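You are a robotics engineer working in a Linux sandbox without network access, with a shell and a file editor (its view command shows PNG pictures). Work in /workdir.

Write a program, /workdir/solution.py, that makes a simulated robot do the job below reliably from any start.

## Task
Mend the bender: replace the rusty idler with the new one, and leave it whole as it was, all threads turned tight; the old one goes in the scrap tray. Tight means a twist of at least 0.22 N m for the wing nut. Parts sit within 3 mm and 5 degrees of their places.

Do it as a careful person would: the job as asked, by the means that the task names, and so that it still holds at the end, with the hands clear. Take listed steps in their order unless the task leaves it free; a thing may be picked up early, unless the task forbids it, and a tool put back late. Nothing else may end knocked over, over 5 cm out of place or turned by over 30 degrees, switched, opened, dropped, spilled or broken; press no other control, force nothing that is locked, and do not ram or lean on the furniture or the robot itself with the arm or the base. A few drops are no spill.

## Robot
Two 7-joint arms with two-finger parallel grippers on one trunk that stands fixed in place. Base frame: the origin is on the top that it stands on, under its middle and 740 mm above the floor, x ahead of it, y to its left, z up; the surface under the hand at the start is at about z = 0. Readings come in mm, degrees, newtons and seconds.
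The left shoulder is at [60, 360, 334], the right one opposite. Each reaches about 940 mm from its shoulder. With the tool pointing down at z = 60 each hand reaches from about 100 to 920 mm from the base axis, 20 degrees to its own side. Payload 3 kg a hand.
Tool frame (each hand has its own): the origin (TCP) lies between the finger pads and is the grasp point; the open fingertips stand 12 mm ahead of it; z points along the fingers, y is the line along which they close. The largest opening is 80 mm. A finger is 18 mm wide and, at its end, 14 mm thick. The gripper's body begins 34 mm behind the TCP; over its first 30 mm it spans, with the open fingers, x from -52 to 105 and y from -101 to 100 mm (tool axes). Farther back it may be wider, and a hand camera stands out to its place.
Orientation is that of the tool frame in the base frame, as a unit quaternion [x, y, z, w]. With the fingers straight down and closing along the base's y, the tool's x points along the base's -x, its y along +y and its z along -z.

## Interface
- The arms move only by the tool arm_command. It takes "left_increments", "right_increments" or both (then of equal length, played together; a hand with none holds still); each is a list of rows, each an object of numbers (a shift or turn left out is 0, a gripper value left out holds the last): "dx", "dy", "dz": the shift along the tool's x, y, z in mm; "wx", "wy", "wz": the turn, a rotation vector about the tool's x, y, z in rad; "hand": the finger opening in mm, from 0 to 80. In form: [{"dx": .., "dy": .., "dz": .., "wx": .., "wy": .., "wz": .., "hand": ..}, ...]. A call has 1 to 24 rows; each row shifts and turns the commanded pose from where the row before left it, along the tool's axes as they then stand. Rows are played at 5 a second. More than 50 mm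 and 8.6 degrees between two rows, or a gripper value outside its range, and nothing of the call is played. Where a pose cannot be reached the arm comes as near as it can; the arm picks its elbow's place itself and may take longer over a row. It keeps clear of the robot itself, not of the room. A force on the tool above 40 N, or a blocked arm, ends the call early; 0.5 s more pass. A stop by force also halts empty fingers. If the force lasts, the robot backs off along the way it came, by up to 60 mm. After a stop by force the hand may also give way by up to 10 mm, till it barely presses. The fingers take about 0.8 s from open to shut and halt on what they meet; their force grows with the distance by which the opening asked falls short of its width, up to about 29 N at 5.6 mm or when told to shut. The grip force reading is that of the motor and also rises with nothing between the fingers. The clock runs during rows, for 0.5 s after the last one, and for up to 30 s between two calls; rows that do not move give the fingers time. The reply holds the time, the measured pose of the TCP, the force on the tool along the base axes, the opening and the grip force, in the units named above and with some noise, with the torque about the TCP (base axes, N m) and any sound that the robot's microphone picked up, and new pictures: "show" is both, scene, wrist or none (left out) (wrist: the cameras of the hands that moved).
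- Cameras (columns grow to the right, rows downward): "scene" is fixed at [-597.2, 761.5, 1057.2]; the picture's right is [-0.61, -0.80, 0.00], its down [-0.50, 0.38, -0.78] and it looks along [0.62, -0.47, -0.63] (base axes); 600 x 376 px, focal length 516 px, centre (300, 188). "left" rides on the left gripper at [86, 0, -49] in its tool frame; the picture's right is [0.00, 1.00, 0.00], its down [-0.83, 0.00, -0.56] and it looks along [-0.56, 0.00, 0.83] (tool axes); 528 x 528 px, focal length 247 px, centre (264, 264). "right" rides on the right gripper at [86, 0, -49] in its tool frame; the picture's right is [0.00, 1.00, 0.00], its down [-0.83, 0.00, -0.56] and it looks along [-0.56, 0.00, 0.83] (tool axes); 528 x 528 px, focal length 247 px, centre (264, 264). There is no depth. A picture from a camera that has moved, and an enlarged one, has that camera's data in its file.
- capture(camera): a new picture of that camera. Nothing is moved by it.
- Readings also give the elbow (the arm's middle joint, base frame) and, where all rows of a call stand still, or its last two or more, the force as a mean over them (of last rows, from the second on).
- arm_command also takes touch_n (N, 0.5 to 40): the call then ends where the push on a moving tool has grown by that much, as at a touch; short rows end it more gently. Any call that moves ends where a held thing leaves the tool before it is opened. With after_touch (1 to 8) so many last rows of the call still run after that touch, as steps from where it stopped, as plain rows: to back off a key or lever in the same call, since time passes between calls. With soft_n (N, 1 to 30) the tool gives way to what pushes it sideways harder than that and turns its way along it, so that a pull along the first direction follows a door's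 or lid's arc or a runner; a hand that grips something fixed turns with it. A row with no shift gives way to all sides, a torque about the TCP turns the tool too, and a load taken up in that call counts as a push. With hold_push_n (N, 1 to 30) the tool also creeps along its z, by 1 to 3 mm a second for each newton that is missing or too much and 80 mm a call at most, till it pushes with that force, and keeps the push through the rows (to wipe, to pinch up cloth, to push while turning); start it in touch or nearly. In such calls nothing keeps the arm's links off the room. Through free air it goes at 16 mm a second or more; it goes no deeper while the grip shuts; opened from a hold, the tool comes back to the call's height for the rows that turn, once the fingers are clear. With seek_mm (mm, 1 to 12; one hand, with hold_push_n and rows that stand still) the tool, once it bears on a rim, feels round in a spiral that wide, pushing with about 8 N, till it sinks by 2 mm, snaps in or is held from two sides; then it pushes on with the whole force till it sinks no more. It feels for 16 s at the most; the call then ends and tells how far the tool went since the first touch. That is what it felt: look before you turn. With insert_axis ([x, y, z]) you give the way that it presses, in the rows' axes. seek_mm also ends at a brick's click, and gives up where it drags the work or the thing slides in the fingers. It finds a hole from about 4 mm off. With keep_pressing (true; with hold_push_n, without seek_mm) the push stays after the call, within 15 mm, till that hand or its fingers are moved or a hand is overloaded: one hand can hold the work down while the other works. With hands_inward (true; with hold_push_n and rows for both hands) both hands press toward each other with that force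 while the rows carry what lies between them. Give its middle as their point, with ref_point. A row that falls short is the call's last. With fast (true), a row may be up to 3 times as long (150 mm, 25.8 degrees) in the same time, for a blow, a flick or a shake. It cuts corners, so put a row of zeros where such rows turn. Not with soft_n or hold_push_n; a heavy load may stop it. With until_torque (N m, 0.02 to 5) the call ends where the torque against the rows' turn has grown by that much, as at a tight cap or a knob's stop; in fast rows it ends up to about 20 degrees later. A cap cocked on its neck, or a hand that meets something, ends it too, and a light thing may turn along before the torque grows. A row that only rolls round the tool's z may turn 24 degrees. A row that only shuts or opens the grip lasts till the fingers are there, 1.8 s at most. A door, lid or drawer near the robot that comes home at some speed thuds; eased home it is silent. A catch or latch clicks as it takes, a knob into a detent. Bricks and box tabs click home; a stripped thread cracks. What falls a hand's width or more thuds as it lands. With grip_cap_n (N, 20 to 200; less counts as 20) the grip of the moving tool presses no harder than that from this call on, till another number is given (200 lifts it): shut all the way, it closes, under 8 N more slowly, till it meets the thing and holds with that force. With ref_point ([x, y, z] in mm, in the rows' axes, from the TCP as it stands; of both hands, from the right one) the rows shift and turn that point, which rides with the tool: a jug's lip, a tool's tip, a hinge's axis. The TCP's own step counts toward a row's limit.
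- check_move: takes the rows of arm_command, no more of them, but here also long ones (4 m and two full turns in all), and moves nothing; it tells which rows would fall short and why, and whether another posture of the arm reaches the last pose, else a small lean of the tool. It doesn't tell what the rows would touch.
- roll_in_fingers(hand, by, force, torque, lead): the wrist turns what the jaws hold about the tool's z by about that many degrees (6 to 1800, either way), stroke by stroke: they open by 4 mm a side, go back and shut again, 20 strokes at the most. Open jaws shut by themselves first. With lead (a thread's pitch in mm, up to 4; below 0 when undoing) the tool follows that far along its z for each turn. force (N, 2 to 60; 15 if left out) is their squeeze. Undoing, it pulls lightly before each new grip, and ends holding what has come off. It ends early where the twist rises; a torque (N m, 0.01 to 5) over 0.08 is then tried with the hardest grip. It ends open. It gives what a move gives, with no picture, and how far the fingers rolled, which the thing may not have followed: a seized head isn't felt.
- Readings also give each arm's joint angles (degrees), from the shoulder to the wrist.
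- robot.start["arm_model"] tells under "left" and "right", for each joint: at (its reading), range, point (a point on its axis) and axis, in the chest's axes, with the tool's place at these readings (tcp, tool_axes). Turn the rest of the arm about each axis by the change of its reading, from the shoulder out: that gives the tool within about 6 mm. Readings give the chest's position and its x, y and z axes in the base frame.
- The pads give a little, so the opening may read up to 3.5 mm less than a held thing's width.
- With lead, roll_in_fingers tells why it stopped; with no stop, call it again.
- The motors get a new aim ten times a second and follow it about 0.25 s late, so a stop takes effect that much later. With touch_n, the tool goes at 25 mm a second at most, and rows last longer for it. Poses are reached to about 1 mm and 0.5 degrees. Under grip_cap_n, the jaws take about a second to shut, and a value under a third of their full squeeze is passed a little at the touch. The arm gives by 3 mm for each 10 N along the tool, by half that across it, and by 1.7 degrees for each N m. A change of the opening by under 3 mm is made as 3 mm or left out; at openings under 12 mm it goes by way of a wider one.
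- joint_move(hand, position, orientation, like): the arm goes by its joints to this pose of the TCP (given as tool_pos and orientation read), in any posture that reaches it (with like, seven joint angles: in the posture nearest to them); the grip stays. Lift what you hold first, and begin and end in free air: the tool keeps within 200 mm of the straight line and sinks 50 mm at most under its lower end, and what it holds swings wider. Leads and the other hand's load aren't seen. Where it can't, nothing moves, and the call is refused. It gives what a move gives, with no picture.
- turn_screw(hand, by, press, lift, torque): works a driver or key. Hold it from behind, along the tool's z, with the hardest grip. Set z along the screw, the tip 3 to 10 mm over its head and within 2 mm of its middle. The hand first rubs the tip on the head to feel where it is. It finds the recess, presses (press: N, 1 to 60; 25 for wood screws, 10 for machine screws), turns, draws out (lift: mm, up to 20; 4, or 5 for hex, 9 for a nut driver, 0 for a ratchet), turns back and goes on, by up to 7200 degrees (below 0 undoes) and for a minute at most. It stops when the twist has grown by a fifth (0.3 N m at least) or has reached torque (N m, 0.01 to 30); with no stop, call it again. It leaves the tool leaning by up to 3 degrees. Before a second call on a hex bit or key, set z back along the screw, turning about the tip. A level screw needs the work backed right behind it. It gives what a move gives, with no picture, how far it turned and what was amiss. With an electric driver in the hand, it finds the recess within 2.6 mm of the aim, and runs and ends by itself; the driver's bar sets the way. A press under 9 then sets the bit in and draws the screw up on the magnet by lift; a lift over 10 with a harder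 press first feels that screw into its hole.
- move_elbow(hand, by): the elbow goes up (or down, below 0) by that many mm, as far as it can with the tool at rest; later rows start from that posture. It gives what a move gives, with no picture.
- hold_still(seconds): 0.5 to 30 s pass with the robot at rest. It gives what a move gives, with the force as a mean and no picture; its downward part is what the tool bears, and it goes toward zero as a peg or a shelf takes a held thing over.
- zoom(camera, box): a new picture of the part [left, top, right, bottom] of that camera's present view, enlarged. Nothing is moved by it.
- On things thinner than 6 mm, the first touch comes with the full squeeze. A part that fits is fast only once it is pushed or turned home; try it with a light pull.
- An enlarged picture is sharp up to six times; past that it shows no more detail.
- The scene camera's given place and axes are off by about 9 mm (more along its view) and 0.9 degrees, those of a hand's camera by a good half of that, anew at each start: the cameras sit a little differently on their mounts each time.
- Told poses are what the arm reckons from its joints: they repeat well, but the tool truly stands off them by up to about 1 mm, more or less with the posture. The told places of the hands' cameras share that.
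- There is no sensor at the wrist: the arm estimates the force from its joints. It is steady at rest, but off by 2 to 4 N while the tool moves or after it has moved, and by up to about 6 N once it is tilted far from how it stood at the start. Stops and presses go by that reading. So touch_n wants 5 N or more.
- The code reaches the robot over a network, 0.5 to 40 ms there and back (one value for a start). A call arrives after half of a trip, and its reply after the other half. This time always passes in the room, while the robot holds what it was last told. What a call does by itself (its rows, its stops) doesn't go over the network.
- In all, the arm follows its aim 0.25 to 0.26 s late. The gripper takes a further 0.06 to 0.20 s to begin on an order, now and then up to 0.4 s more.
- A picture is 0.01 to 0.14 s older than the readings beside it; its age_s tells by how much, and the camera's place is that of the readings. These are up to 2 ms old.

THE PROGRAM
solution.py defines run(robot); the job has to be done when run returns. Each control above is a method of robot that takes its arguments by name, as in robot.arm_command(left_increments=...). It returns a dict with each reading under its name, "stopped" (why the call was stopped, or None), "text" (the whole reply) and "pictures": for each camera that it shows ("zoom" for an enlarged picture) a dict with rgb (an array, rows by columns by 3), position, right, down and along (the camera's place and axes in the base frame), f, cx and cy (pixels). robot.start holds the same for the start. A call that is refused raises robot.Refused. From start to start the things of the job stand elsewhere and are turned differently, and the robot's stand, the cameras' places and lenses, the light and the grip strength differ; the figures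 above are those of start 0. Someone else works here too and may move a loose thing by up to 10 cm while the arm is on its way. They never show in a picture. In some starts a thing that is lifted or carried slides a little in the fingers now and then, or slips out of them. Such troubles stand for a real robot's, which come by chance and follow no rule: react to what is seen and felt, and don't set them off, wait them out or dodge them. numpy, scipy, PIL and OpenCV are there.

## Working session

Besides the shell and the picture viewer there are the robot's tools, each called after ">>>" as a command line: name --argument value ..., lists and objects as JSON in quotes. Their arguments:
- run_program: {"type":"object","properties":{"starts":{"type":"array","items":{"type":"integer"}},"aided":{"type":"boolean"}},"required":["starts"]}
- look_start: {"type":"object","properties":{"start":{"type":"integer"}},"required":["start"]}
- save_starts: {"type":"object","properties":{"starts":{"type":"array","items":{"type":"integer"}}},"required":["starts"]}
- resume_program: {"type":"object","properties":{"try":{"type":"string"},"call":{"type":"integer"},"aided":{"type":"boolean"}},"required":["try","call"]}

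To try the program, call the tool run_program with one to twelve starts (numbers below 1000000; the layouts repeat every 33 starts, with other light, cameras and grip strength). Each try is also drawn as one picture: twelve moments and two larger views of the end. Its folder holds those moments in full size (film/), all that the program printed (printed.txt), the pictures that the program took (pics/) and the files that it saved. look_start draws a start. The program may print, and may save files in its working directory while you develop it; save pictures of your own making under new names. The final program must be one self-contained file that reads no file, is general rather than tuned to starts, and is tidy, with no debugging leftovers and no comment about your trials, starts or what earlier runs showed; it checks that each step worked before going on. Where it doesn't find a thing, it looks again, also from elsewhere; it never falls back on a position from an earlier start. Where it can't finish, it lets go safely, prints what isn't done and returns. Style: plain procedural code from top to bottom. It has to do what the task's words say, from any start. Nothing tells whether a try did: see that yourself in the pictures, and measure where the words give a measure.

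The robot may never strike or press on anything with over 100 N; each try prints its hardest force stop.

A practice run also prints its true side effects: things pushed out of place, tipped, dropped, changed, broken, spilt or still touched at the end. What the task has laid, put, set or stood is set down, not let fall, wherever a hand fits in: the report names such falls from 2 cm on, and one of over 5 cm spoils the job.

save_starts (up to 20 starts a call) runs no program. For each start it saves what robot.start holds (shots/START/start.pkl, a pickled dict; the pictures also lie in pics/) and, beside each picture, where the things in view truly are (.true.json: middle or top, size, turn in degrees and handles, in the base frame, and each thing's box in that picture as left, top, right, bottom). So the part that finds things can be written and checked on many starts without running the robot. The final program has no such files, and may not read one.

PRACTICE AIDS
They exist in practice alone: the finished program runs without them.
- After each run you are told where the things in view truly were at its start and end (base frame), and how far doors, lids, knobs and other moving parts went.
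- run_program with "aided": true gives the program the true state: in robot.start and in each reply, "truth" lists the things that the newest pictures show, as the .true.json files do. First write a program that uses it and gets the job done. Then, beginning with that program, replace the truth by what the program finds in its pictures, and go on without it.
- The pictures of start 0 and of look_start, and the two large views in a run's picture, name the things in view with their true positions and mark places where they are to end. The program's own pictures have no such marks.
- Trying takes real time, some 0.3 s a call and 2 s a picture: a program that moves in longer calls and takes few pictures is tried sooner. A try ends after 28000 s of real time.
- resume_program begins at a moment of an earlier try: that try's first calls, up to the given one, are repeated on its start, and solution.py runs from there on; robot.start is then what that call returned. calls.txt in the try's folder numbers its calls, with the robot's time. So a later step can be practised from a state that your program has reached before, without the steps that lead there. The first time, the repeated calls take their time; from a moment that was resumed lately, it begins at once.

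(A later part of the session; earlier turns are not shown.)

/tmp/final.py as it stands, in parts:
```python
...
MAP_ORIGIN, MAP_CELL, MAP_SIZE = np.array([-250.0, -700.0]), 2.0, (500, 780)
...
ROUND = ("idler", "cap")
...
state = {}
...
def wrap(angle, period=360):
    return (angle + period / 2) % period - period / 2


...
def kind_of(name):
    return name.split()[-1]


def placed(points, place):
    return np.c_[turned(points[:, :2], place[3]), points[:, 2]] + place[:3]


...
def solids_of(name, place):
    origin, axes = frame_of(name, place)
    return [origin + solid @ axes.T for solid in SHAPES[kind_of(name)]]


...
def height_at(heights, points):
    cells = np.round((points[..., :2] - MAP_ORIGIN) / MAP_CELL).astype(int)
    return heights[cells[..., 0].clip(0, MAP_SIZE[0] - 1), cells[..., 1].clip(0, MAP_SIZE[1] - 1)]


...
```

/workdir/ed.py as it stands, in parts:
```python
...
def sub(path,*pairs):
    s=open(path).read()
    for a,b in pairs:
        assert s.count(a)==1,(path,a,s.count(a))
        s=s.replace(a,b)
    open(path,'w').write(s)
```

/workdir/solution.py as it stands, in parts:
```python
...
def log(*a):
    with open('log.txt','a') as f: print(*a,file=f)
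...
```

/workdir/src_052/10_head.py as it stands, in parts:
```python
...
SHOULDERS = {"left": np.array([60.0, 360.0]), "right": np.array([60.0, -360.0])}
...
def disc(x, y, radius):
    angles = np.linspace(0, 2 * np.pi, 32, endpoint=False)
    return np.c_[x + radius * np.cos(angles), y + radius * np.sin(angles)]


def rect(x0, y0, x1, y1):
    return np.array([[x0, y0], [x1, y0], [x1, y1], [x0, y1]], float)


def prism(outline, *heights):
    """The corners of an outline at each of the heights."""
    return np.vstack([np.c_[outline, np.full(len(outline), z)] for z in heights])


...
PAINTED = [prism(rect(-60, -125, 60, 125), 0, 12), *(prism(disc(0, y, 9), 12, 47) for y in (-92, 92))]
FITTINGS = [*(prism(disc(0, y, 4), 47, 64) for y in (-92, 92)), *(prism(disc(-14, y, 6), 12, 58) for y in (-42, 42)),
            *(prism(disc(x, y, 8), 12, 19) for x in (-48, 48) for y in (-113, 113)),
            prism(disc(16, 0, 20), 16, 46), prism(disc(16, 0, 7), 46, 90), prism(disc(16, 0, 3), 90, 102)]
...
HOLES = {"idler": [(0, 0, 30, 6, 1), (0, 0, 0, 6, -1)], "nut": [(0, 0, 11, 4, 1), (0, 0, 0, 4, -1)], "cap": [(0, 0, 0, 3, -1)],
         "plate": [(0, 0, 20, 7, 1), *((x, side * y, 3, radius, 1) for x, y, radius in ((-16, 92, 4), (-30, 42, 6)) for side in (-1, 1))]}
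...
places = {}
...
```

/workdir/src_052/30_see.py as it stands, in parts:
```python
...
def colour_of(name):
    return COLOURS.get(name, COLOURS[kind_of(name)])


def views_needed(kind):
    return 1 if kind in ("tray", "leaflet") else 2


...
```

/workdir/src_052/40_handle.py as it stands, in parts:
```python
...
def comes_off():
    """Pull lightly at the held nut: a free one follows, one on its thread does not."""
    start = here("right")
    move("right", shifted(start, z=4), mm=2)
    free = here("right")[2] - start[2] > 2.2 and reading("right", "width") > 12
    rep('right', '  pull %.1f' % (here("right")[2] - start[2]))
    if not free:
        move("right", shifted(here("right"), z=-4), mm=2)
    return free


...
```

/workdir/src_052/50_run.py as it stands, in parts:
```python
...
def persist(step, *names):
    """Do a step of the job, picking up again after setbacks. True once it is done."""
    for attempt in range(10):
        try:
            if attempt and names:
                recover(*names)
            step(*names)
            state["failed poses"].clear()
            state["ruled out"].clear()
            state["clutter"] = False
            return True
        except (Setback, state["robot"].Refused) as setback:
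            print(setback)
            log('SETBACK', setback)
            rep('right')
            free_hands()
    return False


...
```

```bash
cd /workdir && python3 - <<'E'
from ed import sub
sub('src/40_handle.py',('start[2] > 2.2 and reading','start[2] > 1.2 and reading'))
E
cat src/30_see.py
```

```text
# ---------------------------------------------------------------- seeing

def ramp(values, low, high):
    return np.clip((values - low) / (high - low), 0, 1)


def colour_maps(rgb, hand):
    """How much each pixel looks like each material, judged against the wood of the bench."""
    logs = np.log(cv2.GaussianBlur(rgb.astype(np.float32), (0, 0), 0.7) + 8)
    tones = np.dstack([logs[..., 0] - logs[..., 1], logs[..., 2] - logs[..., 1], logs.mean(axis=2)])
    if hand not in state["wood"]:
        state["wood"][hand] = np.median(tones[(np.abs(tones[..., 0] - 0.2) < 0.2) & (tones[..., 1] < -0.15)], axis=0)
    redder, bluer, lighter = np.moveaxis(tones - state["wood"][hand], 2, 0)
    teal, pale, warm = ramp(-redder, 0.22, 0.45), ramp(bluer - redder, 0.1, 0.26), ramp(redder, 0.1, 0.28)
    grey = pale * (1 - teal)
    return dict(teal=teal, print=pale, red=ramp(redder, 0.46, 0.68), warm=warm,
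                rust=warm * ramp(-bluer, -0.08, -0.02), steel=grey * ramp(lighter, -1.1, -0.8),
                black=grey * ramp(-lighter, 0.3, 0.7), wood=(1 - pale) * (1 - warm) * ramp(lighter, -0.9, -0.6))


def project(view, points):
    """Pixels of points of the base frame, allowing for how the camera really sits on its mount."""
    mount = state["mount"][view["hand"]]
    local = (points - view["position"]) @ np.array([view["right"], view["down"], view["along"]]).T - mount[:3]
    local = local @ Rotation.from_rotvec(mount[3:], degrees=True).as_matrix()
    return local[..., :2] / np.maximum(local[..., 2:], 1) * view["f"] + [view["cx"], view["cy"]]


def sample(image, pixels):
    """Values of an image at an array (rows, columns, 2) of pixels; NaN outside it."""
    return cv2.remap(image, (pixels - 0.5).astype(np.float32), None, cv2.INTER_LINEAR,
                     borderMode=cv2.BORDER_CONSTANT, borderValue=np.nan)


def view_of(picture, hand):
    """A picture with its colour maps, which are NaN where the hand itself is in the way."""
    view = dict(picture, hand=hand)
    tcp, axes = tool_frame(hand)
    half = reading(hand, "width") / 2
    finger = np.array([[x, half + y, z] for x in (-11, 11) for y, z in ((-2, 14), (15, 14), (28, -20), (28, -34), (-2, -34))])
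    body = np.array([[x, y, z] for x in (-20, 22) for y in (-102, 102) for z in (-33, -70)])
    hidden = np.zeros(picture["rgb"].shape[:2], np.uint8)
    for corners in (finger, finger * [1, -1, 1], body):
        cv2.fillConvexPoly(hidden, cv2.convexHull(project(view, tcp + corners @ axes.T).astype(np.int32)), 1)
    view["maps"] = {colour: np.where(hidden, np.nan, values).astype(np.float32)
                    for colour, values in colour_maps(picture["rgb"], hand).items()}
    return view


def photograph(hand, spot=None, radius=0):
    """A view from a hand's camera; with a spot, enlarged to what lies within the radius of it."""
    camera = dict(state["robot"].capture(camera=hand)["pictures"][hand], hand=hand)
    if spot is None:
        return view_of(camera, hand)
    half = min(radius * camera["f"] / np.linalg.norm(spot - camera["position"]), camera["cx"])
    middle = np.clip(project(camera, spot), half, 2 * camera["cx"] - half)
    box = np.r_[middle - half, middle + half].astype(int).tolist()
    return view_of(state["robot"].zoom(camera=hand, box=box)["pictures"]["zoom"], hand)


@cache
def marks(kind, roll, step):
    """Points just inside and just outside a thing's outline from above, in its own axes.

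    Steel and black paint show their colour only on top, since their sides mirror the bench.
    """
    if kind == "leaflet":
        rims = [[(y, gap) for y in range(-200, 201, 16)] + [(y, z) for y in (gap - 210, 210 - gap) for z in range(0, 150, 12)]
                for gap in (step / 2, 1.5 * step, -step / 2, -1.5 * step)]
        points = np.array([[(LEAFLET_SLOPE * z - 97, y, z) if z >= 0 else (z - 97, y, 0) for y, z in rim] for rim in rims])
        return np.vstack(points[:2]), np.vstack(points[2:])
    axes = Rotation.from_euler("X", roll, degrees=True).as_matrix()
    corners = np.vstack(SHAPES[kind]) @ axes.T
    lows, highs = corners.min(axis=0), corners.max(axis=0)
    spans = [step * np.arange(low // step - 2, high // step + 4) for low, high in zip(lows[:2], highs[:2])]
    grid = np.stack(np.meshgrid(*spans, np.arange(lows[2], highs[2] + 0.1), indexing="ij"), -1)
    solid = fills(kind, grid @ axes) & (np.linalg.norm(grid @ axes[:, :2], axis=-1) >= BORES.get(kind, 0))
    covered = solid.any(axis=2)
    gap, nearest = distance_transform_edt(~covered, return_indices=True)
    levels = [np.where(solid, grid[..., 2], -999).max(axis=2), np.where(solid, grid[..., 2], 999).min(axis=2)]
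    sheets = [np.dstack([grid[:, :, 0, :2], level[tuple(nearest)]]) @ axes
              for level in levels[:1 if COLOURS[kind] in GREYS else 2]]
    bands = covered & (distance_transform_edt(covered) <= 2), ~covered & (gap <= 2)
    return tuple(np.vstack([sheet[band] for sheet in sheets]) for band in bands)


def colour_of(name):
    return COLOURS.get(name, COLOURS[kind_of(name)])


def views_needed(kind):
    return 1 if kind in ("tray", "leaflet") else 2


def match(views, name, guesses, step):
    """How well a thing shows at each of these places, from 0 to 1, in the one or two views that show it best."""
    kind, colour = kind_of(name), colour_of(name)
    turns = Rotation.from_euler("Z", guesses[:, 3:4], degrees=True).as_matrix()
    origin, axes = frame_of(name, guesses[0] * [0, 0, 1, 0, 1, 1])
    shares = []
    for least_seen, points in zip((0.7, 0.02), marks(kind, guesses[0, 4], step)):
        points = np.random.default_rng(0).permutation(points)[:80 if len(guesses) > 500 else 500] @ axes.T
        points = np.swapaxes(turns @ points.T, 1, 2) + guesses[:, None, :3] + [0, 0, origin[2] - guesses[0, 2]]
        values = np.array([sample(view["maps"][colour], project(view, points)) for view in views])
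        shares.append(np.nansum(values, axis=2) / np.maximum(np.isfinite(values).sum(axis=2), least_seen * values.shape[2]))
    inside, outside = shares
    return np.sort(np.sqrt(inside) * (inside - outside), axis=0)[-views_needed(kind):].mean(axis=0)


def refine(views, name, place, reach):
    """The best place for a thing within about `reach` of a first guess, and its score."""
    kind = kind_of(name)
    step, radius = GRAINS[kind], np.linalg.norm(marks(kind, place[4], GRAINS[kind])[0][:, :2], axis=1).max()
    turns = (0,) if kind in ROUND and place[4] % 180 == 0 else (-2, -1, 0, 1, 2)
    moves = np.array([[x, y, 0, turn * 57 / radius, 0, 0] for x in range(-2, 3) for y in range(-2, 3) for turn in turns])
    for grain, span, finest in ((3 * step, reach, step), (step, min(reach, 5 * step), 0.15 * step)):
        while span > finest:
            guesses = place + moves * span / 2
            scores = match(views, name, guesses, grain)
            place, span = guesses[scores.argmax()], span * 0.6
    return place, scores.max()


def find(views, name, allowed, floors=None, yaws=None):
    """The best places for a thing on the allowed cells of the map, with their scores.

    floors tells how high the thing would rest on each cell.
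    """
    kind, step = kind_of(name), 3 * GRAINS[kind_of(name)]
    stride = max(int(step / MAP_CELL), 1)
    spots = map_points(0 if floors is None else floors)[::stride, ::stride]
    found = []
    for roll, lean in RESTS.get(kind, [(0, 0)]):
        origin, axes = frame_of(name, np.array([0, 0, 0, 0, roll, lean]))
        inner = origin + marks(kind, roll, step)[0] @ axes.T
        radii = np.linalg.norm(inner[:, :2], axis=1)
        seen = [sample(view["maps"][colour_of(name)], project(view, spots + [0, 0, inner[radii.argmin(), 2]])) > 0.4 for view in views]
        near = sum(distance_transform_edt(~shown) * stride * MAP_CELL < radii.min() + 2 * step for shown in seen)
        turns = [0] if kind in ROUND and roll % 180 == 0 else np.arange(*(yaws or (0, 360)), 80 * step / radii.max())
        guesses = np.array([[*spot, turn, roll, lean] for spot in spots[allowed[::stride, ::stride] & (near >= min(len(views), views_needed(kind)))] for turn in turns])
        if len(guesses):
            scores = np.concatenate([match(views, name, batch, step) for batch in np.array_split(guesses, len(guesses) // 4000 + 1)])
            for _ in range(4):
                best = guesses[scores.argmax()]
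                found.append(refine(views, name, best, 1.7 * step))
                scores[(np.linalg.norm(guesses[:, :2] - best[:2], axis=1) < 3 * step) & (np.abs(wrap(guesses[:, 3] - best[3])) < 45)] = -1
    return found


def base_edges(view):
    """Points on the outline of the bender's base in a view, with the outward directions in pixels."""
    corners = SHAPES["bender"][0]
    place = places["bender"]
    hull = corners[ConvexHull(project(view, placed(corners, place))).vertices]
    points, normals = [], []
    for first, second in zip(hull, np.roll(hull, -1, axis=0)):
        if first[2] == second[2]:
            along = np.subtract(*project(view, placed(np.array([second, first]), place)))
            points += list(np.linspace(first, second, 44)[3:-3])
            normals += [np.array([along[1], -along[0]]) / np.linalg.norm(along)] * 38
    return np.array(points), np.array(normals)


def fit_bender(views):
    """Fit the bender's place, and the seat of the right camera with it, to the edges of its base. Returns their scatter."""
    for reach in (14, 7, 4, 3):
        offsets = np.arange(-reach - 2, reach + 2.1, 0.25)
        seen = []
        for view in views:
            points, normals = base_edges(view)
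            lines = project(view, placed(points, places["bender"]))[:, None] + offsets[:, None] * normals[:, None]
            red = sample(cv2.GaussianBlur(view["rgb"][..., 0].astype(np.float32), (0, 0), 0.6), lines)
            teal = sample(view["maps"]["teal"], lines)
            rise = np.nan_to_num((red[:, 10:-6] - red[:, 6:-10]) * (teal[:, :-16] > 0.3) * (teal[:, 16:] < 0.3))
            clear = rise.max(axis=1) > 8
            pixels = lines[np.arange(len(lines)), rise.argmax(axis=1) + 8]
            seen.append((view, points[clear], normals[clear], pixels[clear]))

        def misfit(values):
            places["bender"][[0, 1, 3]], state["mount"]["right"] = values[:3], values[3:9]
            gaps = [((project(view, placed(points, places["bender"])) - pixels) * normals).sum(axis=1) + values[9]
                    for view, points, normals, pixels in seen]
            return np.concatenate([*gaps, values[3:] / [5, 5, 5, 0.5, 0.5, 0.5, 0.3]])

        first = np.r_[places["bender"][[0, 1, 3]], state["mount"]["right"], 0]
        result = least_squares(misfit, first, loss="cauchy", f_scale=reach / 8)
        gaps = misfit(result.x)
    return np.median(np.abs(gaps)) if len(gaps) > 150 else np.inf


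def silhouette(view, solids, paints=repeat(1)):
    """A shrunk view with these solids painted into it, one over the other."""
    mask = np.zeros(np.round(np.array(view["rgb"].shape[:2]) * SHRINK).astype(int), np.uint8)
    pixels = (project(view, np.vstack(solids)) * SHRINK * 16 - 8).clip(-1e5, 1e5).astype(np.int32)
    for corners, paint in zip(np.split(pixels, np.cumsum([len(solid) for solid in solids[:-1]])), paints):
        cv2.fillConvexPoly(mask, cv2.convexHull(corners), paint, shift=4)
    return mask


def evidence(view, name):
    """For each pixel of a shrunk view, from -1 to 1, whether it shows a part, and whether it shows an edge.

    Where a known thing looks the same as the part, the first is at most 0.
    """
    colour = colour_of(name)
    known = [(placed(solid, places["bender"]), paint) for solids, paint in ((PAINTED, "teal"), (FITTINGS, "steel")) for solid in solids]
    known += [(solid, colour_of(other)) for other in places.keys() - {name, "bender", "leaflet"} for solid in solids_of(other, places[other])]
    known += [(solid, "steel") for solid in TRUNK]
    known.append((prism(rect(-200, state["bench side"] - 300, 750, state["bench side"] + 4), 0), "black"))
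    solids, paints = zip(*sorted(known, key=lambda pair: pair[0][:, 2].max()))
    alike = silhouette(view, solids, [int(paint == colour or {paint, colour} == set(GREYS)) for paint in paints])
    values, rgb = (cv2.resize(image, alike.shape[::-1], interpolation=cv2.INTER_AREA) for image in (2 * view["maps"][colour] - 1, view["rgb"]))
    values = np.where(cv2.dilate(alike, np.ones((5, 5))), np.minimum(values, 0), values)
    edges = ramp(np.hypot(*np.gradient(np.log(rgb[..., 1] + np.float32(8)))), 0.02, 0.08) - 0.3
    in_sight = np.isfinite(values) & (silhouette(view, solids_of("leaflet", places["leaflet"])) == 0)
    return np.where(in_sight, values, 0), np.where(in_sight, edges, 0)


def masks_of(views, name, middle, axes):
    """Where a part shows its colour in each shrunk view, each of its solids by its number; a steel idler does so only on top."""
    kind, masks = kind_of(name), []
    origin = middle - axes @ middle_of(kind)
    solids = sorted((origin + solid @ axes.T for solid in SHAPES[kind]), key=lambda solid: solid[:, 2].mean())
    if kind == "idler" and colour_of(name) == "steel":
        solids = [solid[solid[:, 2] > middle[2] - 8] for solid in solids]
    for view in views:
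        mouths = [origin + prism(disc(x, y, radius), z) @ axes.T for x, y, z, radius, side in HOLES.get(kind, ())
                  if side * (view["position"] - origin) @ axes[:, 2] > 0]
        masks.append(silhouette(view, solids + mouths, [*range(1, len(solids) + 1), *[0] * len(mouths)]))
    return masks


@cache
def middle_of(kind):
    corners = np.vstack(SHAPES[kind])
    return (corners.min(axis=0) + corners.max(axis=0)) / 2


@cache
def radius_of(kind):
    return np.linalg.norm(np.vstack(SHAPES[kind]) - middle_of(kind), axis=1).max()


def total(values, mask):
    return cv2.mean(values, mask)[0] * cv2.countNonZero(mask)


def climb(views, clues, name, guesses, free):
    """Shift and turn guesses (middle, axes) at random, keeping what covers more evidence; only if free do they tip.

    A part has to rest on what lies under it. At first, what speaks against a guess counts for little.
    Returns the best guess after the evidence that it covers.
    """
    kind, random = kind_of(name), np.random.default_rng(0)
    heights = height_map(without=[name, "leaflet"], margin=2)

    def rated(middle, axes):
        points = middle + (body_points(kind) - middle_of(kind)) @ axes.T
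        floors, lowest = height_at(heights, points), points[:, 2].min()
        middle = middle + [0, 0, np.clip(lowest, min(floors.min(), 12), min(floors.max() + 2, 105)) - lowest]
        covered = sum(total(values, mask) + 1.3 * total(edges, cv2.morphologyEx(mask, cv2.MORPH_GRADIENT, np.ones((2, 2))))
                      for (values, edges), mask in zip(softened, masks_of(views, name, middle, axes)))
        return covered * (kind != "plate" or axes[2, 2] > 0), middle, axes

    for keep, tries, size, doubt in ((24, 40, 0.25, 0.3), (10, 80, 0.15, 0.6), (4, 120, 0.07, 1), (2, 150, 0.025, 1)):
        softened = [(np.maximum(values, -doubt), edges) for values, edges in clues]
        best = sorted((rated(*guess) for guess in guesses), key=lambda entry: -entry[0])[:keep]
        for index, _ in product(range(len(best)), range(tries)):
            step = random.normal(size=6) * size * (random.random(6) < 0.5) * [1, 1, 1, free, free, 1]
            _, middle, axes = best[index]
            trial = rated(middle + step[:3] * radius_of(kind) / 2, Rotation.from_rotvec(step[3:]).as_matrix() @ axes)
            best[index] = max(best[index], trial, key=lambda entry: entry[0])
        guesses = [entry[1:] for entry in best]
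    return max(best, key=lambda entry: entry[0])


def fit_part(views, name, spot):
    """The place, in any attitude, at which a part near a spot best fits close views, and its score up to 1."""
    kind, clues = kind_of(name), [evidence(view, name) for view in views]
    rests = [[(spot, frame_of(name, np.array([0, 0, 0, yaw, *rest]))[1]) for yaw in range(0, 360, 15)] for rest in RESTS[kind]]
    upright_fit, *fallen_fits = (climb(views, clues, name, guesses, False) for guesses in rests)
    anyhow = climb(views, clues, name, [(spot, axes) for axes in Rotation.random(400, random_state=0).as_matrix()], True)
    guesses = [fitted[1:] for fitted in (upright_fit, *fallen_fits, anyhow)]
    free_fit = climb(views, clues, name, 3 * [(middle, axes * flip) for middle, axes in guesses for flip in (1, [-1, -1, 1])], True)
    tipped = np.degrees(np.arccos(np.clip(free_fit[2][2] @ upright_fit[2][2], -1, 1)))
    stands = tipped < 3 or upright_fit[0] > free_fit[0] * (0.97 if tipped < 20 and kind != "plate" else 0.99)
    _, middle, axes = upright_fit if stands else free_fit
    masks = [np.sign(mask) for mask in masks_of(views, name, middle, axes)]
    rims = [cv2.dilate(mask, np.ones((25, 25))) - cv2.dilate(mask, np.ones((9, 9))) for mask in masks]
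    inside, outside = (np.mean([total(np.uint8(values > 0), area) / (total(np.where(values, 1, 0.3), area) + 1)
                                for (values, _), area in zip(clues, areas)]) for areas in (masks, rims))
    axes = axes * [1, -1, -1] if kind == "idler" and axes[2, 2] < 0 else axes
    origin, turns = middle - axes @ middle_of(kind), Rotation.from_matrix(axes).as_euler("ZXY", degrees=True)
    lowest = origin[2] + (np.vstack(SHAPES[kind]) @ axes[2]).min()
    log('   fit %s up/free %.2f sc %.2f' % (name, upright_fit[0] / max(free_fit[0], 1), inside - outside))
    return np.r_[origin[:2], lowest * (lowest > 3), turns[0], RESTS[kind][0] if stands else turns[1:]], inside - outside
```

```bash
cd /workdir && cat src/35_find.py; cat final.py
```

```text
# ---------------------------------------------------------------- finding things

def on_bender(x, y, z, yaw=0):
    bender = places["bender"]
    return np.r_[bender[:2] + turned([x, y], bender[3]), z, bender[3] + yaw, 0, 0]


def is_seated(name):
    return name in seats and np.abs(places[name][:2] - seats[name][:2]).max() < 0.01


def views_from(choices, *zoom):
    """A view by the right hand for each list of poses, from the first of them that is clear and that it gets to."""
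    views, (heights, points) = [], load_and_hand()
    for poses in choices:
        untwist()
        for pose in np.array(poses, float):
            try:
                arrived = clearance(heights, points, [pose]) > 20 and travel("right", pose)
            except Setback as setback:
                print(setback)
                log('SETBACK view', setback)
                continue
            if arrived:
                if reading("right", "width") < 75:
                    spread("right", 80)
                views.append(photograph("right", *zoom))
                break
    return views


def views_of(spot, radius=None):
    """Views of a spot from three sides: from close above it or, where the hand cannot get there, from farther off.

    With a radius they are more aslant, and enlarged to what lies within it.
    """
    inward = (HUBS["right"][1] - spot[:2]) / max(np.linalg.norm(HUBS["right"][1] - spot[:2]), 200)
    stands = [np.r_[spot[:2] + away * inward, z] for away, z in ((0, 195), (0, 260), (70, 220), (70, 290), (140, 340), (210, 400))]
    ahead, turns, zoom = (-45, (-135, -25, 85), (spot, radius)) if radius else (20, (-120, -30, 60), ())
    yaws = easy_yaw("right", spot) + np.array(turns)
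    return views_from([[np.r_[stand + [*turned([ahead, 0], yaw), 0], yaw, 15] for stand in stands] for yaw in yaws], *zoom)


def locate(name, views, **options):
    """Find a big thing in the views at hand or, failing that, from above one spot after another."""
    points = map_points(0)
    on_bench = (points[..., 0] > -100) & (points[..., 0] < state["bench end"])
    for spot in (None, *SEARCH_SPOTS):
        views = views if spot is None else views_of(np.array(spot))
        place, score = max(find(views, name, on_bench, **options), key=lambda pair: pair[1], default=(None, 0))
        if name in places and match(views, name, places[name][None], GRAINS[name])[0] > max(score - 0.15, 0.2):
            return
        log('locate', name, place, '%.2f' % score)
        if score > 0.2:
            places[name] = place
            return
    raise Setback(f"the {name} is not to be seen")


def map_bench(views):
    """Find the ends of the bench, the leaflet and the tray, and how far each point is from anything unknown."""
    points, wood = map_points(0), np.zeros(MAP_SIZE, bool)
    for view in views:
        blind = cv2.morphologyEx(np.uint8(~wood), cv2.MORPH_OPEN, np.ones((25, 25))) > 0
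        wood |= blind & (np.nan_to_num(sample(view["maps"]["wood"], project(view, points))) > 0.5)
    rows, columns = (wood.sum(axis=axis) * MAP_CELL > 100 for axis in (1, 0))
    if not (rows.any() and columns.any()):
        raise Setback("no bare bench is to be seen")
    state["bench end"], state["bench side"] = points[rows, 0, 0].max(), points[0, columns, 1].min()
    locate("leaflet", views, yaws=(-70, 70))
    locate("tray", views, yaws=(-90, 90))
    known = (height_map(margin=36) > 0) & (points[..., 0] < state["bench end"] - 40)
    state["room"] = distance_transform_edt(wood | known) * MAP_CELL


def overview():
    views = views_from([[pose] for pose in OVERVIEWS])
    if not views:
        unfold()
        raise Setback("the right hand gets no view of the bench")
    return views


def read_bender(views):
    """Tell from close views which way the bender faces, which idler is rusty and how the crank and nuts stand."""
    if match(views, "cap", np.array([on_bender(16, 0, 92), on_bender(-16, 0, 92)]), GRAINS["cap"]).argmax():
        places["bender"][3] += 180
    slivers = np.array([[on_bender(x, 42 * side + y, 46)[:3] for x in (-30, -32) for y in range(-6, 7)] for side in (-1, 1)])
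    rust = sum(np.nansum(sample(view["maps"]["rust"], project(view, slivers)), axis=1) for view in views) / slivers.shape[1]
    log('rust', rust)
    if np.ptp(rust) < 0.25:
        raise Setback("it does not show which idler is rusty")
    side = 1 if rust[1] > rust[0] else -1
    nuts = sorted((on_bender(0, y, 53) for y in (-92, 92)), key=lambda seat: seat[1])
    seats.update({"cap": on_bender(16, 0, 92), "crank": on_bender(16, 0, 67), "plate": on_bender(16, 0, 47),
                  "near nut": nuts[0], "far nut": nuts[1],
                  "rusty idler": on_bender(-14, 42 * side, 16), "good idler": on_bender(-14, -42 * side, 16)})
    for name, period in (("crank", 360), ("near nut", 180), ("far nut", 180)):
        guesses = np.array([shifted(seats[name], yaw=yaw) for yaw in wrap(np.arange(period))])
        seats[name] = guesses[match(views, name, guesses, GRAINS[kind_of(name)]).argmax()]
    places.update({name: seat.copy() for name, seat in seats.items()})
    seats["new idler"] = seats["rusty idler"]


def survey():
    """Find all that is on the bench, and how the right camera sits on its mount."""
    places.clear()
    seats.clear()
    for hand in SHOULDERS:
        move(hand, shifted(here(hand), z=400 - here(hand)[2]))
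    stand_aside(np.array([150, 200]))
    views = overview()
    map_bench(views)
    locate("bender", views, yaws=(-90, 90))
    close = views_of(places["bender"])
    scatter = fit_bender(views + close)
    log('fit', places["bender"], state["mount"]["right"], scatter, len(close))
    if len(close) < 2 or scatter > 0.8:
        raise Setback("the bender does not show clearly")
    read_bender(close)
    map_bench(views)
    search("new idler", views + close)
    stand_aside(seats["far nut"])


def miss(name, message):
    """A part is not at the place that it was thought to have."""
    state["astray"].add(name)
    state["ruled out"].append((name, places[name].copy()))
    raise Setback(message)


def is_ruled_out(name, place):
    return any(other == name and np.all(np.abs(place - wrong)[:3] < [3, 3, 1]) for other, wrong in state["ruled out"])


def middle_at(name, place):
    origin, axes = frame_of(name, place)
    return origin + axes @ middle_of(kind_of(name))


def without_bender(view):
    """A view in which the bender's base cannot be taken for its top plate."""
    outline = project(view, placed(PAINTED[0] * 1.03, places["bender"]))
    hidden = cv2.fillConvexPoly(np.zeros(view["rgb"].shape[:2], np.uint8), cv2.convexHull(outline.astype(np.int32)), 1)
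    return dict(view, maps={"teal": np.where(hidden, np.float32("nan"), view["maps"]["teal"])})


def sightings(name, views):
    """Places where these views may show a part lying, with their scores, the likeliest first."""
    kind = kind_of(name)
    floors = height_map(without=[name], margin=0)
    points = map_points(0)[..., :2]
    for shoulder in SHOULDERS.values():
        floors[(floors == 138) & (np.linalg.norm(points - shoulder, axis=2) > 85)] = 0
    allowed = np.isin(floors, (0, 4, 6, 12, 53)) & (points[..., 0] > -120) & (points[..., 1] > state["bench side"] + 15)
    allowed &= points[..., 0] < state["bench end"] - 15
    for other in places.keys() - {name}:
        if colour_of(other) == colour_of(name):
            allowed &= np.linalg.norm(points - places[other][:2], axis=2) > radius_of(kind_of(other)) * (other != "bender")
    found = find([without_bender(view) for view in views] if kind == "plate" else views, name, allowed, floors)
    return sorted(found, key=lambda pair: -pair[1])


def on_its_pins(name, views):
    """The place on its pins at which these views best show a part, and its score."""
    kind, found = kind_of(name), [(None, 0)]
    for height in HANGS[kind]:
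        yaws = range(-180, 180, 2) if kind in ("nut", "crank") else [0]
        guesses = np.array([shifted(seats[name], z=height, yaw=yaw) for yaw in yaws])
        scores = match(views, name, guesses, GRAINS[kind])
        if not is_ruled_out(name, guesses[0]):
            found.append((guesses[scores.argmax()], scores.max()))
    return max(found, key=lambda pair: pair[1])


def clutter_round(views, name, place):
    """The cells of the map round a part over which no view shows bare bench, and no known thing stands."""
    woods = np.array([sample(view["maps"]["wood"], project(view, map_points(8))) for view in views])
    hidden = (np.isfinite(woods).sum(axis=0) > 1) & ~(woods > 0.4).any(axis=0)
    known = height_map(without=[name, "clutter"], margin=8)
    for solid in solids_of(name, place):
        cv2.fillConvexPoly(known, cells_of(np.vstack([disc(x, y, 7) for x, y, _ in solid])), 1, shift=4)
    return hidden & (known == 0)


def look_closely(name, spot):
    """The place of a part near a spot from close views, and its score; None where the hand gets no such views."""
    kind = kind_of(name)
    for _ in range(3):
        close = views_of(spot, 1.2 * radius_of(kind) + 22)
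        if len(close) < 2:
            return None
        (place, score), aim = fit_part(close, name, spot), spot
        spot = middle_at(name, place)
        log('   close', len(close), aim, spot, '%.2f' % score, 'slope %.0f' % np.degrees(np.arccos(frame_of(name, place)[1][2, 2] * 0.99999)))
        if score < 0.15 or np.linalg.norm(spot - aim) < 0.3 * radius_of(kind) + 14:
            break
    else:
        return place, 0
    if score > 0.36:
        state["clutter"] = clutter_round(close, name, place)
    if name in places and np.abs(place[:2] - seats[name][:2]).max() < 4 and np.abs(place[4:]).max() < 9:
        seat, _ = on_its_pins(name, close)
        place = place if seat is None else seat
    return place, score


def pick_out(name, views, looked):
    """The place of a part that these views hint at, made sure of from close by; or None.

    An upright part that the hand cannot get close to is taken on trust. looked lists the spots that were looked at in vain.
    """
    kind, hints = kind_of(name), [hint for hint in sightings(name, views) if hint[1] > 0.12][:5]
    if name in places:
        seat, score = on_its_pins(name, views)
        log('   on seat', seat, '%.2f' % score)
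        if score > 0.3 and (kind == "plate" or all(score > other - 0.05 for _, other in hints)):
            return seat
        hints = sorted([*hints, (shifted(seats[name], z=max(HANGS[kind])), score)], key=lambda pair: -pair[1])
    for hint in hints:
        spot = middle_at(name, hint[0])
        if all(np.linalg.norm(spot[:2] - other[:2]) > 20 for other in looked):
            log('   hint', spot, '%.2f' % hint[1])
            closer = look_closely(name, spot)
            place, score = closer or hint
            if score > (0.36 if closer or place[4] else 0.21):
                return place
            looked.append(spot)
    return None


def search(name, views=()):
    """Find a loose part: in the views at hand, then round where it last was, then all over the bench.

    A spot at which the part has been missed twice is passed over.
    """
    state["clutter"] = False
    misses = [middle_at(name, place) for other, place in state["ruled out"] if other == name]
    looked = [spot for spot in misses if sum(np.linalg.norm(spot - other) < 12 for other in misses) > 1]
    for spot in (None, *([places[name]] if name in places else []), *SEARCH_SPOTS):
        views = views if spot is None else views_of(np.array(spot))
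        place = pick_out(name, views, looked) if views else None
        if views: log('search', name, spot, len(views), place, 'TRUE', true_of(name))
        if place is not None:
            places[name] = place
            state["parked"].discard(name)
            state["astray"].discard(name)
            return
    state["ruled out"].clear()
    raise Setback(f"the {name} is not to be seen")


def look_again(hand, name):
    """Check from above that a loose part lies where it is thought to; returns the correction of its place.

    Where the hand put it down counts for more than the picture, and the left camera's seat is not known.
    """
    place = places[name]
    view = photograph(hand, middle_at(name, place), 1.2 * radius_of(kind_of(name)) + 22)
    seen, score = refine([view], name, place, 6 if hand == "right" else 16)
    change = seen - place
    log('look', name, place, change, '%.2f' % score)
    if score < 0.3 or np.abs(change[:2]).max() > (8 if hand == "right" else 18):
        miss(name, f"the {name} is not where it was")
    if hand == "left" or (name in state["parked"] and np.abs(change[:2]).max() < 4):
        change[:2] = 0
        change[3] *= abs(change[3]) > 4
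    places[name] = place + change
    return change


import re,glob,sys
out=[]
for f in sorted(glob.glob('/workdir/src/[0-9]*.py')):
    t=''.join(l for l in open(f) if not re.match(r'\s*(if [^:]*: )?(log|rep)\(',l))
    out.append(t.strip('\n'))
open(sys.argv[1] if len(sys.argv)>1 else '/workdir/solution.py','w').write('\n\n\n'.join(out)+'\n')
```

```bash
cd /workdir && grep -l "Traceback" runs/04[4-9]*/log.txt runs/05*/log.txt; python3 - <<'E'
from ed import sub
sub('src/30_see.py',
('''        near = sum(distance_transform_edt(~shown) * stride * MAP_CELL < radii.min() + 2 * step for shown in seen)
        turns = [0] if kind in ROUND and roll % 180 == 0 else np.arange(*(yaws or (0, 360)), 80 * step / radii.max())
        guesses = np.array([[*spot, turn, roll, lean] for spot in spots[allowed[::stride, ::stride] & (near >= min(len(views), views_needed(kind)))] for turn in turns])
''','''        near = sum(distance_transform_edt(~shown) * stride * MAP_CELL < radii.min() + 2 * step for shown in seen)
        likely = allowed[::stride, ::stride] & (near >= np.clip(len(views), 1, views_needed(kind)))
        turns = [0] if kind in ROUND and roll % 180 == 0 else np.arange(*(yaws or (0, 360)), 80 * step / radii.max())
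        guesses = np.array([[*spot, turn, roll, lean] for spot in spots[likely] for turn in turns])
'''),
('''    kind, colour = kind_of(name), colour_of(name)
    turns = Rotation''','''    if not views:
        return np.zeros(len(guesses))
    kind, colour = kind_of(name), colour_of(name)
    turns = Rotation'''))
sub('src/50_run.py',
('''        except Setback as setback:
            print(setback)
            log('SETBACK freeing', setback)''','''        except (Setback, state["robot"].Refused) as setback:
            print(setback)
            log('SETBACK freeing', setback)'''))
E
python3 final.py && python3 chk.py solution.py x; wc solution.py; awk 'length>140' solution.py | wc -l; awk '{print length}' solution.py | sort -n | tail -3; grep -n "log(\|rep(\|truth\|open(\|import " solution.py; python3 -m pyflakes solution.py 2>&1 | head
```

```text
runs/044_start201/log.txt
runs/044_start214/log.txt
unused {'run'}
 1814 11146 87586 solution.py
3
142
143
147
8:import re
9:from functools import cache
10:from itertools import islice, product, repeat
12:import cv2
13:import numpy as np
14:from scipy.ndimage import distance_transform_edt
15:from scipy.optimize import least_squares
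16:from scipy.spatial import ConvexHull
17:from scipy.spatial.transform import Rotation
516:    logs = np.log(cv2.GaussianBlur(rgb.astype(np.float32), (0, 0), 0.7) + 8)
724:    edges = ramp(np.hypot(*np.gradient(np.log(rgb[..., 1] + np.float32(8)))), 0.02, 0.08) - 0.3
1111:def is_open(hand, pose, heights, points, lift):
1129:        if can_wind(grip["hand"], place, yaw, grip["tilt"]) and is_open(grip["hand"], pose, heights[0], points, grip["lift"]):
1388:            if fits and is_open("right", pose, heights, hand_points(opening), 30):
1403:            if np.linalg.norm(spot[:2] - places[name][:2]) > 40 and is_open(hand, pose, heights, points, 16):
python3.13: No module named pyflakes
```

```bash
cd /workdir && for s in 201 214; do grep -A40 Traceback runs/044_start$s/log.txt | tail -8 | cut -c1-170; done; awk 'length>135 {print FILENAME": "FNR": "$0}' solution.py
```

```text
                    ~^^^^^^
           ~~~~~~~~~~~~^^
Refused: row 1 steps farther than a row can; nothing moved

                    ~^^^^^^
           ~~~~~~~~~~~~^^
Refused: row 1 steps farther than a row can; nothing moved

solution.py: 69:          *(solid for x, y in SHOULDERS.values() for solid in (prism(disc(x, y, 80), 0, 150), prism(rect(x - 155, y - 96, x + 10, y + 96), 0, 20)))]
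solution.py: 72:          "plate": [(0, 0, 20, 7, 1), *((x, side * y, 3, radius, 1) for x, y, radius in ((-16, 92, 4), (-30, 42, 6)) for side in (-1, 1))]}
solution.py: 656:                 scores[(np.linalg.norm(guesses[:, :2] - best[:2], axis=1) < 3 * step) & (np.abs(wrap(guesses[:, 3] - best[3])) < 45)] = -1
solution.py: 716:     known = [(placed(solid, places["bender"]), paint) for solids, paint in ((PAINTED, "teal"), (FITTINGS, "steel")) for solid in solids]
solution.py: 717:     known += [(solid, colour_of(other)) for other in places.keys() - {name, "bender", "leaflet"} for solid in solids_of(other, places[other])]
solution.py: 722:     values, rgb = (cv2.resize(image, alike.shape[::-1], interpolation=cv2.INTER_AREA) for image in (2 * view["maps"][colour] - 1, view["rgb"]))
solution.py: 1158:             if 305 < reach < 760 and finger_room > 30 and y > state["bench side"] + 85 and not height_at(taken, spot[:3] + footprint).any():
```

```bash
cd /workdir && python3 - <<'E'
from ed import sub
sub('src/10_head.py',
('''         *(solid for x, y in SHOULDERS.values() for solid in (prism(disc(x, y, 80), 0, 150), prism(rect(x - 155, y - 96, x + 10, y + 96), 0, 20)))]
''','''         *(prism(disc(x, y, 80), 0, 150) for x, y in SHOULDERS.values()),
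         *(prism(rect(x - 155, y - 96, x + 10, y + 96), 0, 20) for x, y in SHOULDERS.values())]
'''),
('''         "plate": [(0, 0, 20, 7, 1), *((x, side * y, 3, radius, 1) for x, y, radius in ((-16, 92, 4), (-30, 42, 6)) for side in (-1, 1))]}
''','''         "plate": [(0, 0, 20, 7, 1), (-16, -92, 3, 4, 1), (-16, 92, 3, 4, 1), (-30, -42, 3, 6, 1), (-30, 42, 3, 6, 1)]}
'''))
sub('src/30_see.py',
('''                scores[(np.linalg.norm(guesses[:, :2] - best[:2], axis=1) < 3 * step) & (np.abs(wrap(guesses[:, 3] - best[3])) < 45)] = -1
''','''                close_by = np.linalg.norm(guesses[:, :2] - best[:2], axis=1) < 3 * step
                scores[close_by & (np.abs(wrap(guesses[:, 3] - best[3])) < 45)] = -1
'''),
('''    colour = colour_of(name)
    known = [(placed(solid, places["bender"]), paint) for solids, paint in ((PAINTED, "teal"), (FITTINGS, "steel")) for solid in solids]
    known += [(solid, colour_of(other)) for other in places.keys() - {name, "bender", "leaflet"} for solid in solids_of(other, places[other])]
''','''    colour, others = colour_of(name), places.keys() - {name, "bender", "leaflet"}
    known = [(placed(solid, places["bender"]), "teal") for solid in PAINTED]
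    known += [(placed(solid, places["bender"]), "steel") for solid in FITTINGS]
    known += [(solid, colour_of(other)) for other in others for solid in solids_of(other, places[other])]
'''),
('''    values, rgb = (cv2.resize(image, alike.shape[::-1], interpolation=cv2.INTER_AREA) for image in (2 * view["maps"][colour] - 1, view["rgb"]))
''','''    values, rgb = (cv2.resize(image, alike.shape[::-1], interpolation=cv2.INTER_AREA)
                   for image in (2 * view["maps"][colour] - 1, view["rgb"]))
'''))
sub('src/40_handle.py',
('''            if 305 < reach < 760 and finger_room > 30 and y > state["bench side"] + 85 and not height_at(taken, spot[:3] + footprint).any():
''','''            usable = 305 < reach < 760 and finger_room > 30 and y > state["bench side"] + 85
            if usable and not height_at(taken, spot[:3] + footprint).any():
'''))
E
python3 final.py && python3 chk.py solution.py x; python3 -c "
import importlib.util
s=importlib.util.spec_from_file_location('s','solution.py');m=importlib.util.module_from_spec(s);s.loader.exec_module(m);print(len(m.TRUNK),m.HOLES['plate'])"; grep -n "#" solution.py | cut -c1-150; cp -r src src_053; cp solution.py sol_053.py
```

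```text
unused {'run'}
6 [(0, 0, 20, 7, 1), (-16, -92, 3, 4, 1), (-16, 92, 3, 4, 1), (-30, -42, 3, 6, 1), (-30, 42, 3, 6, 1)]
48:# Shapes as the corners of convex solids, round each thing's own axis.
67:# The pale parts of the robot that stand on the bench.
71:# The mouths of holes: x, y, z, radius, and whether they open upward (1) or downward (-1).
76:# The rolls and leans at which a part comes to rest on a flat top, the upright one first.
83:# The spacing of the points at which a thing's outline is compared with a picture.
85:# How each part is held: height of the pinch over its foot, opening before the grip, width in the grip,
86:# straight lift that frees it, the hand's steepest tilt, and its yaws against the part's own (None for a round part).
94:# Changes to these holds for a part that stands awkwardly. The pinch may stop short of the part's axis,
95:# or lie aside of it, so that the fingers draw the part over as they shut.
104:# How far over its seat a part may lie on its pins, and a gap short of any at which it would hang there.
107:# The slope from which a part that is let go settles on its foot, and where one that has fallen over can be pinched.
111:# The hand and wrist as boxes in the tool's axes: x from, x to, half width in y, z from, z to.
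126:# ---------------------------------------------------------------- moving a hand
237:# ---------------------------------------------------------------- keeping clear of things
509:# ---------------------------------------------------------------- seeing
812:# ---------------------------------------------------------------- finding things
1075:# ---------------------------------------------------------------- choosing grips and spots
1194:# ---------------------------------------------------------------- taking and putting
1423:# ---------------------------------------------------------------- the wing nuts
1591:# ---------------------------------------------------------------- the job
```

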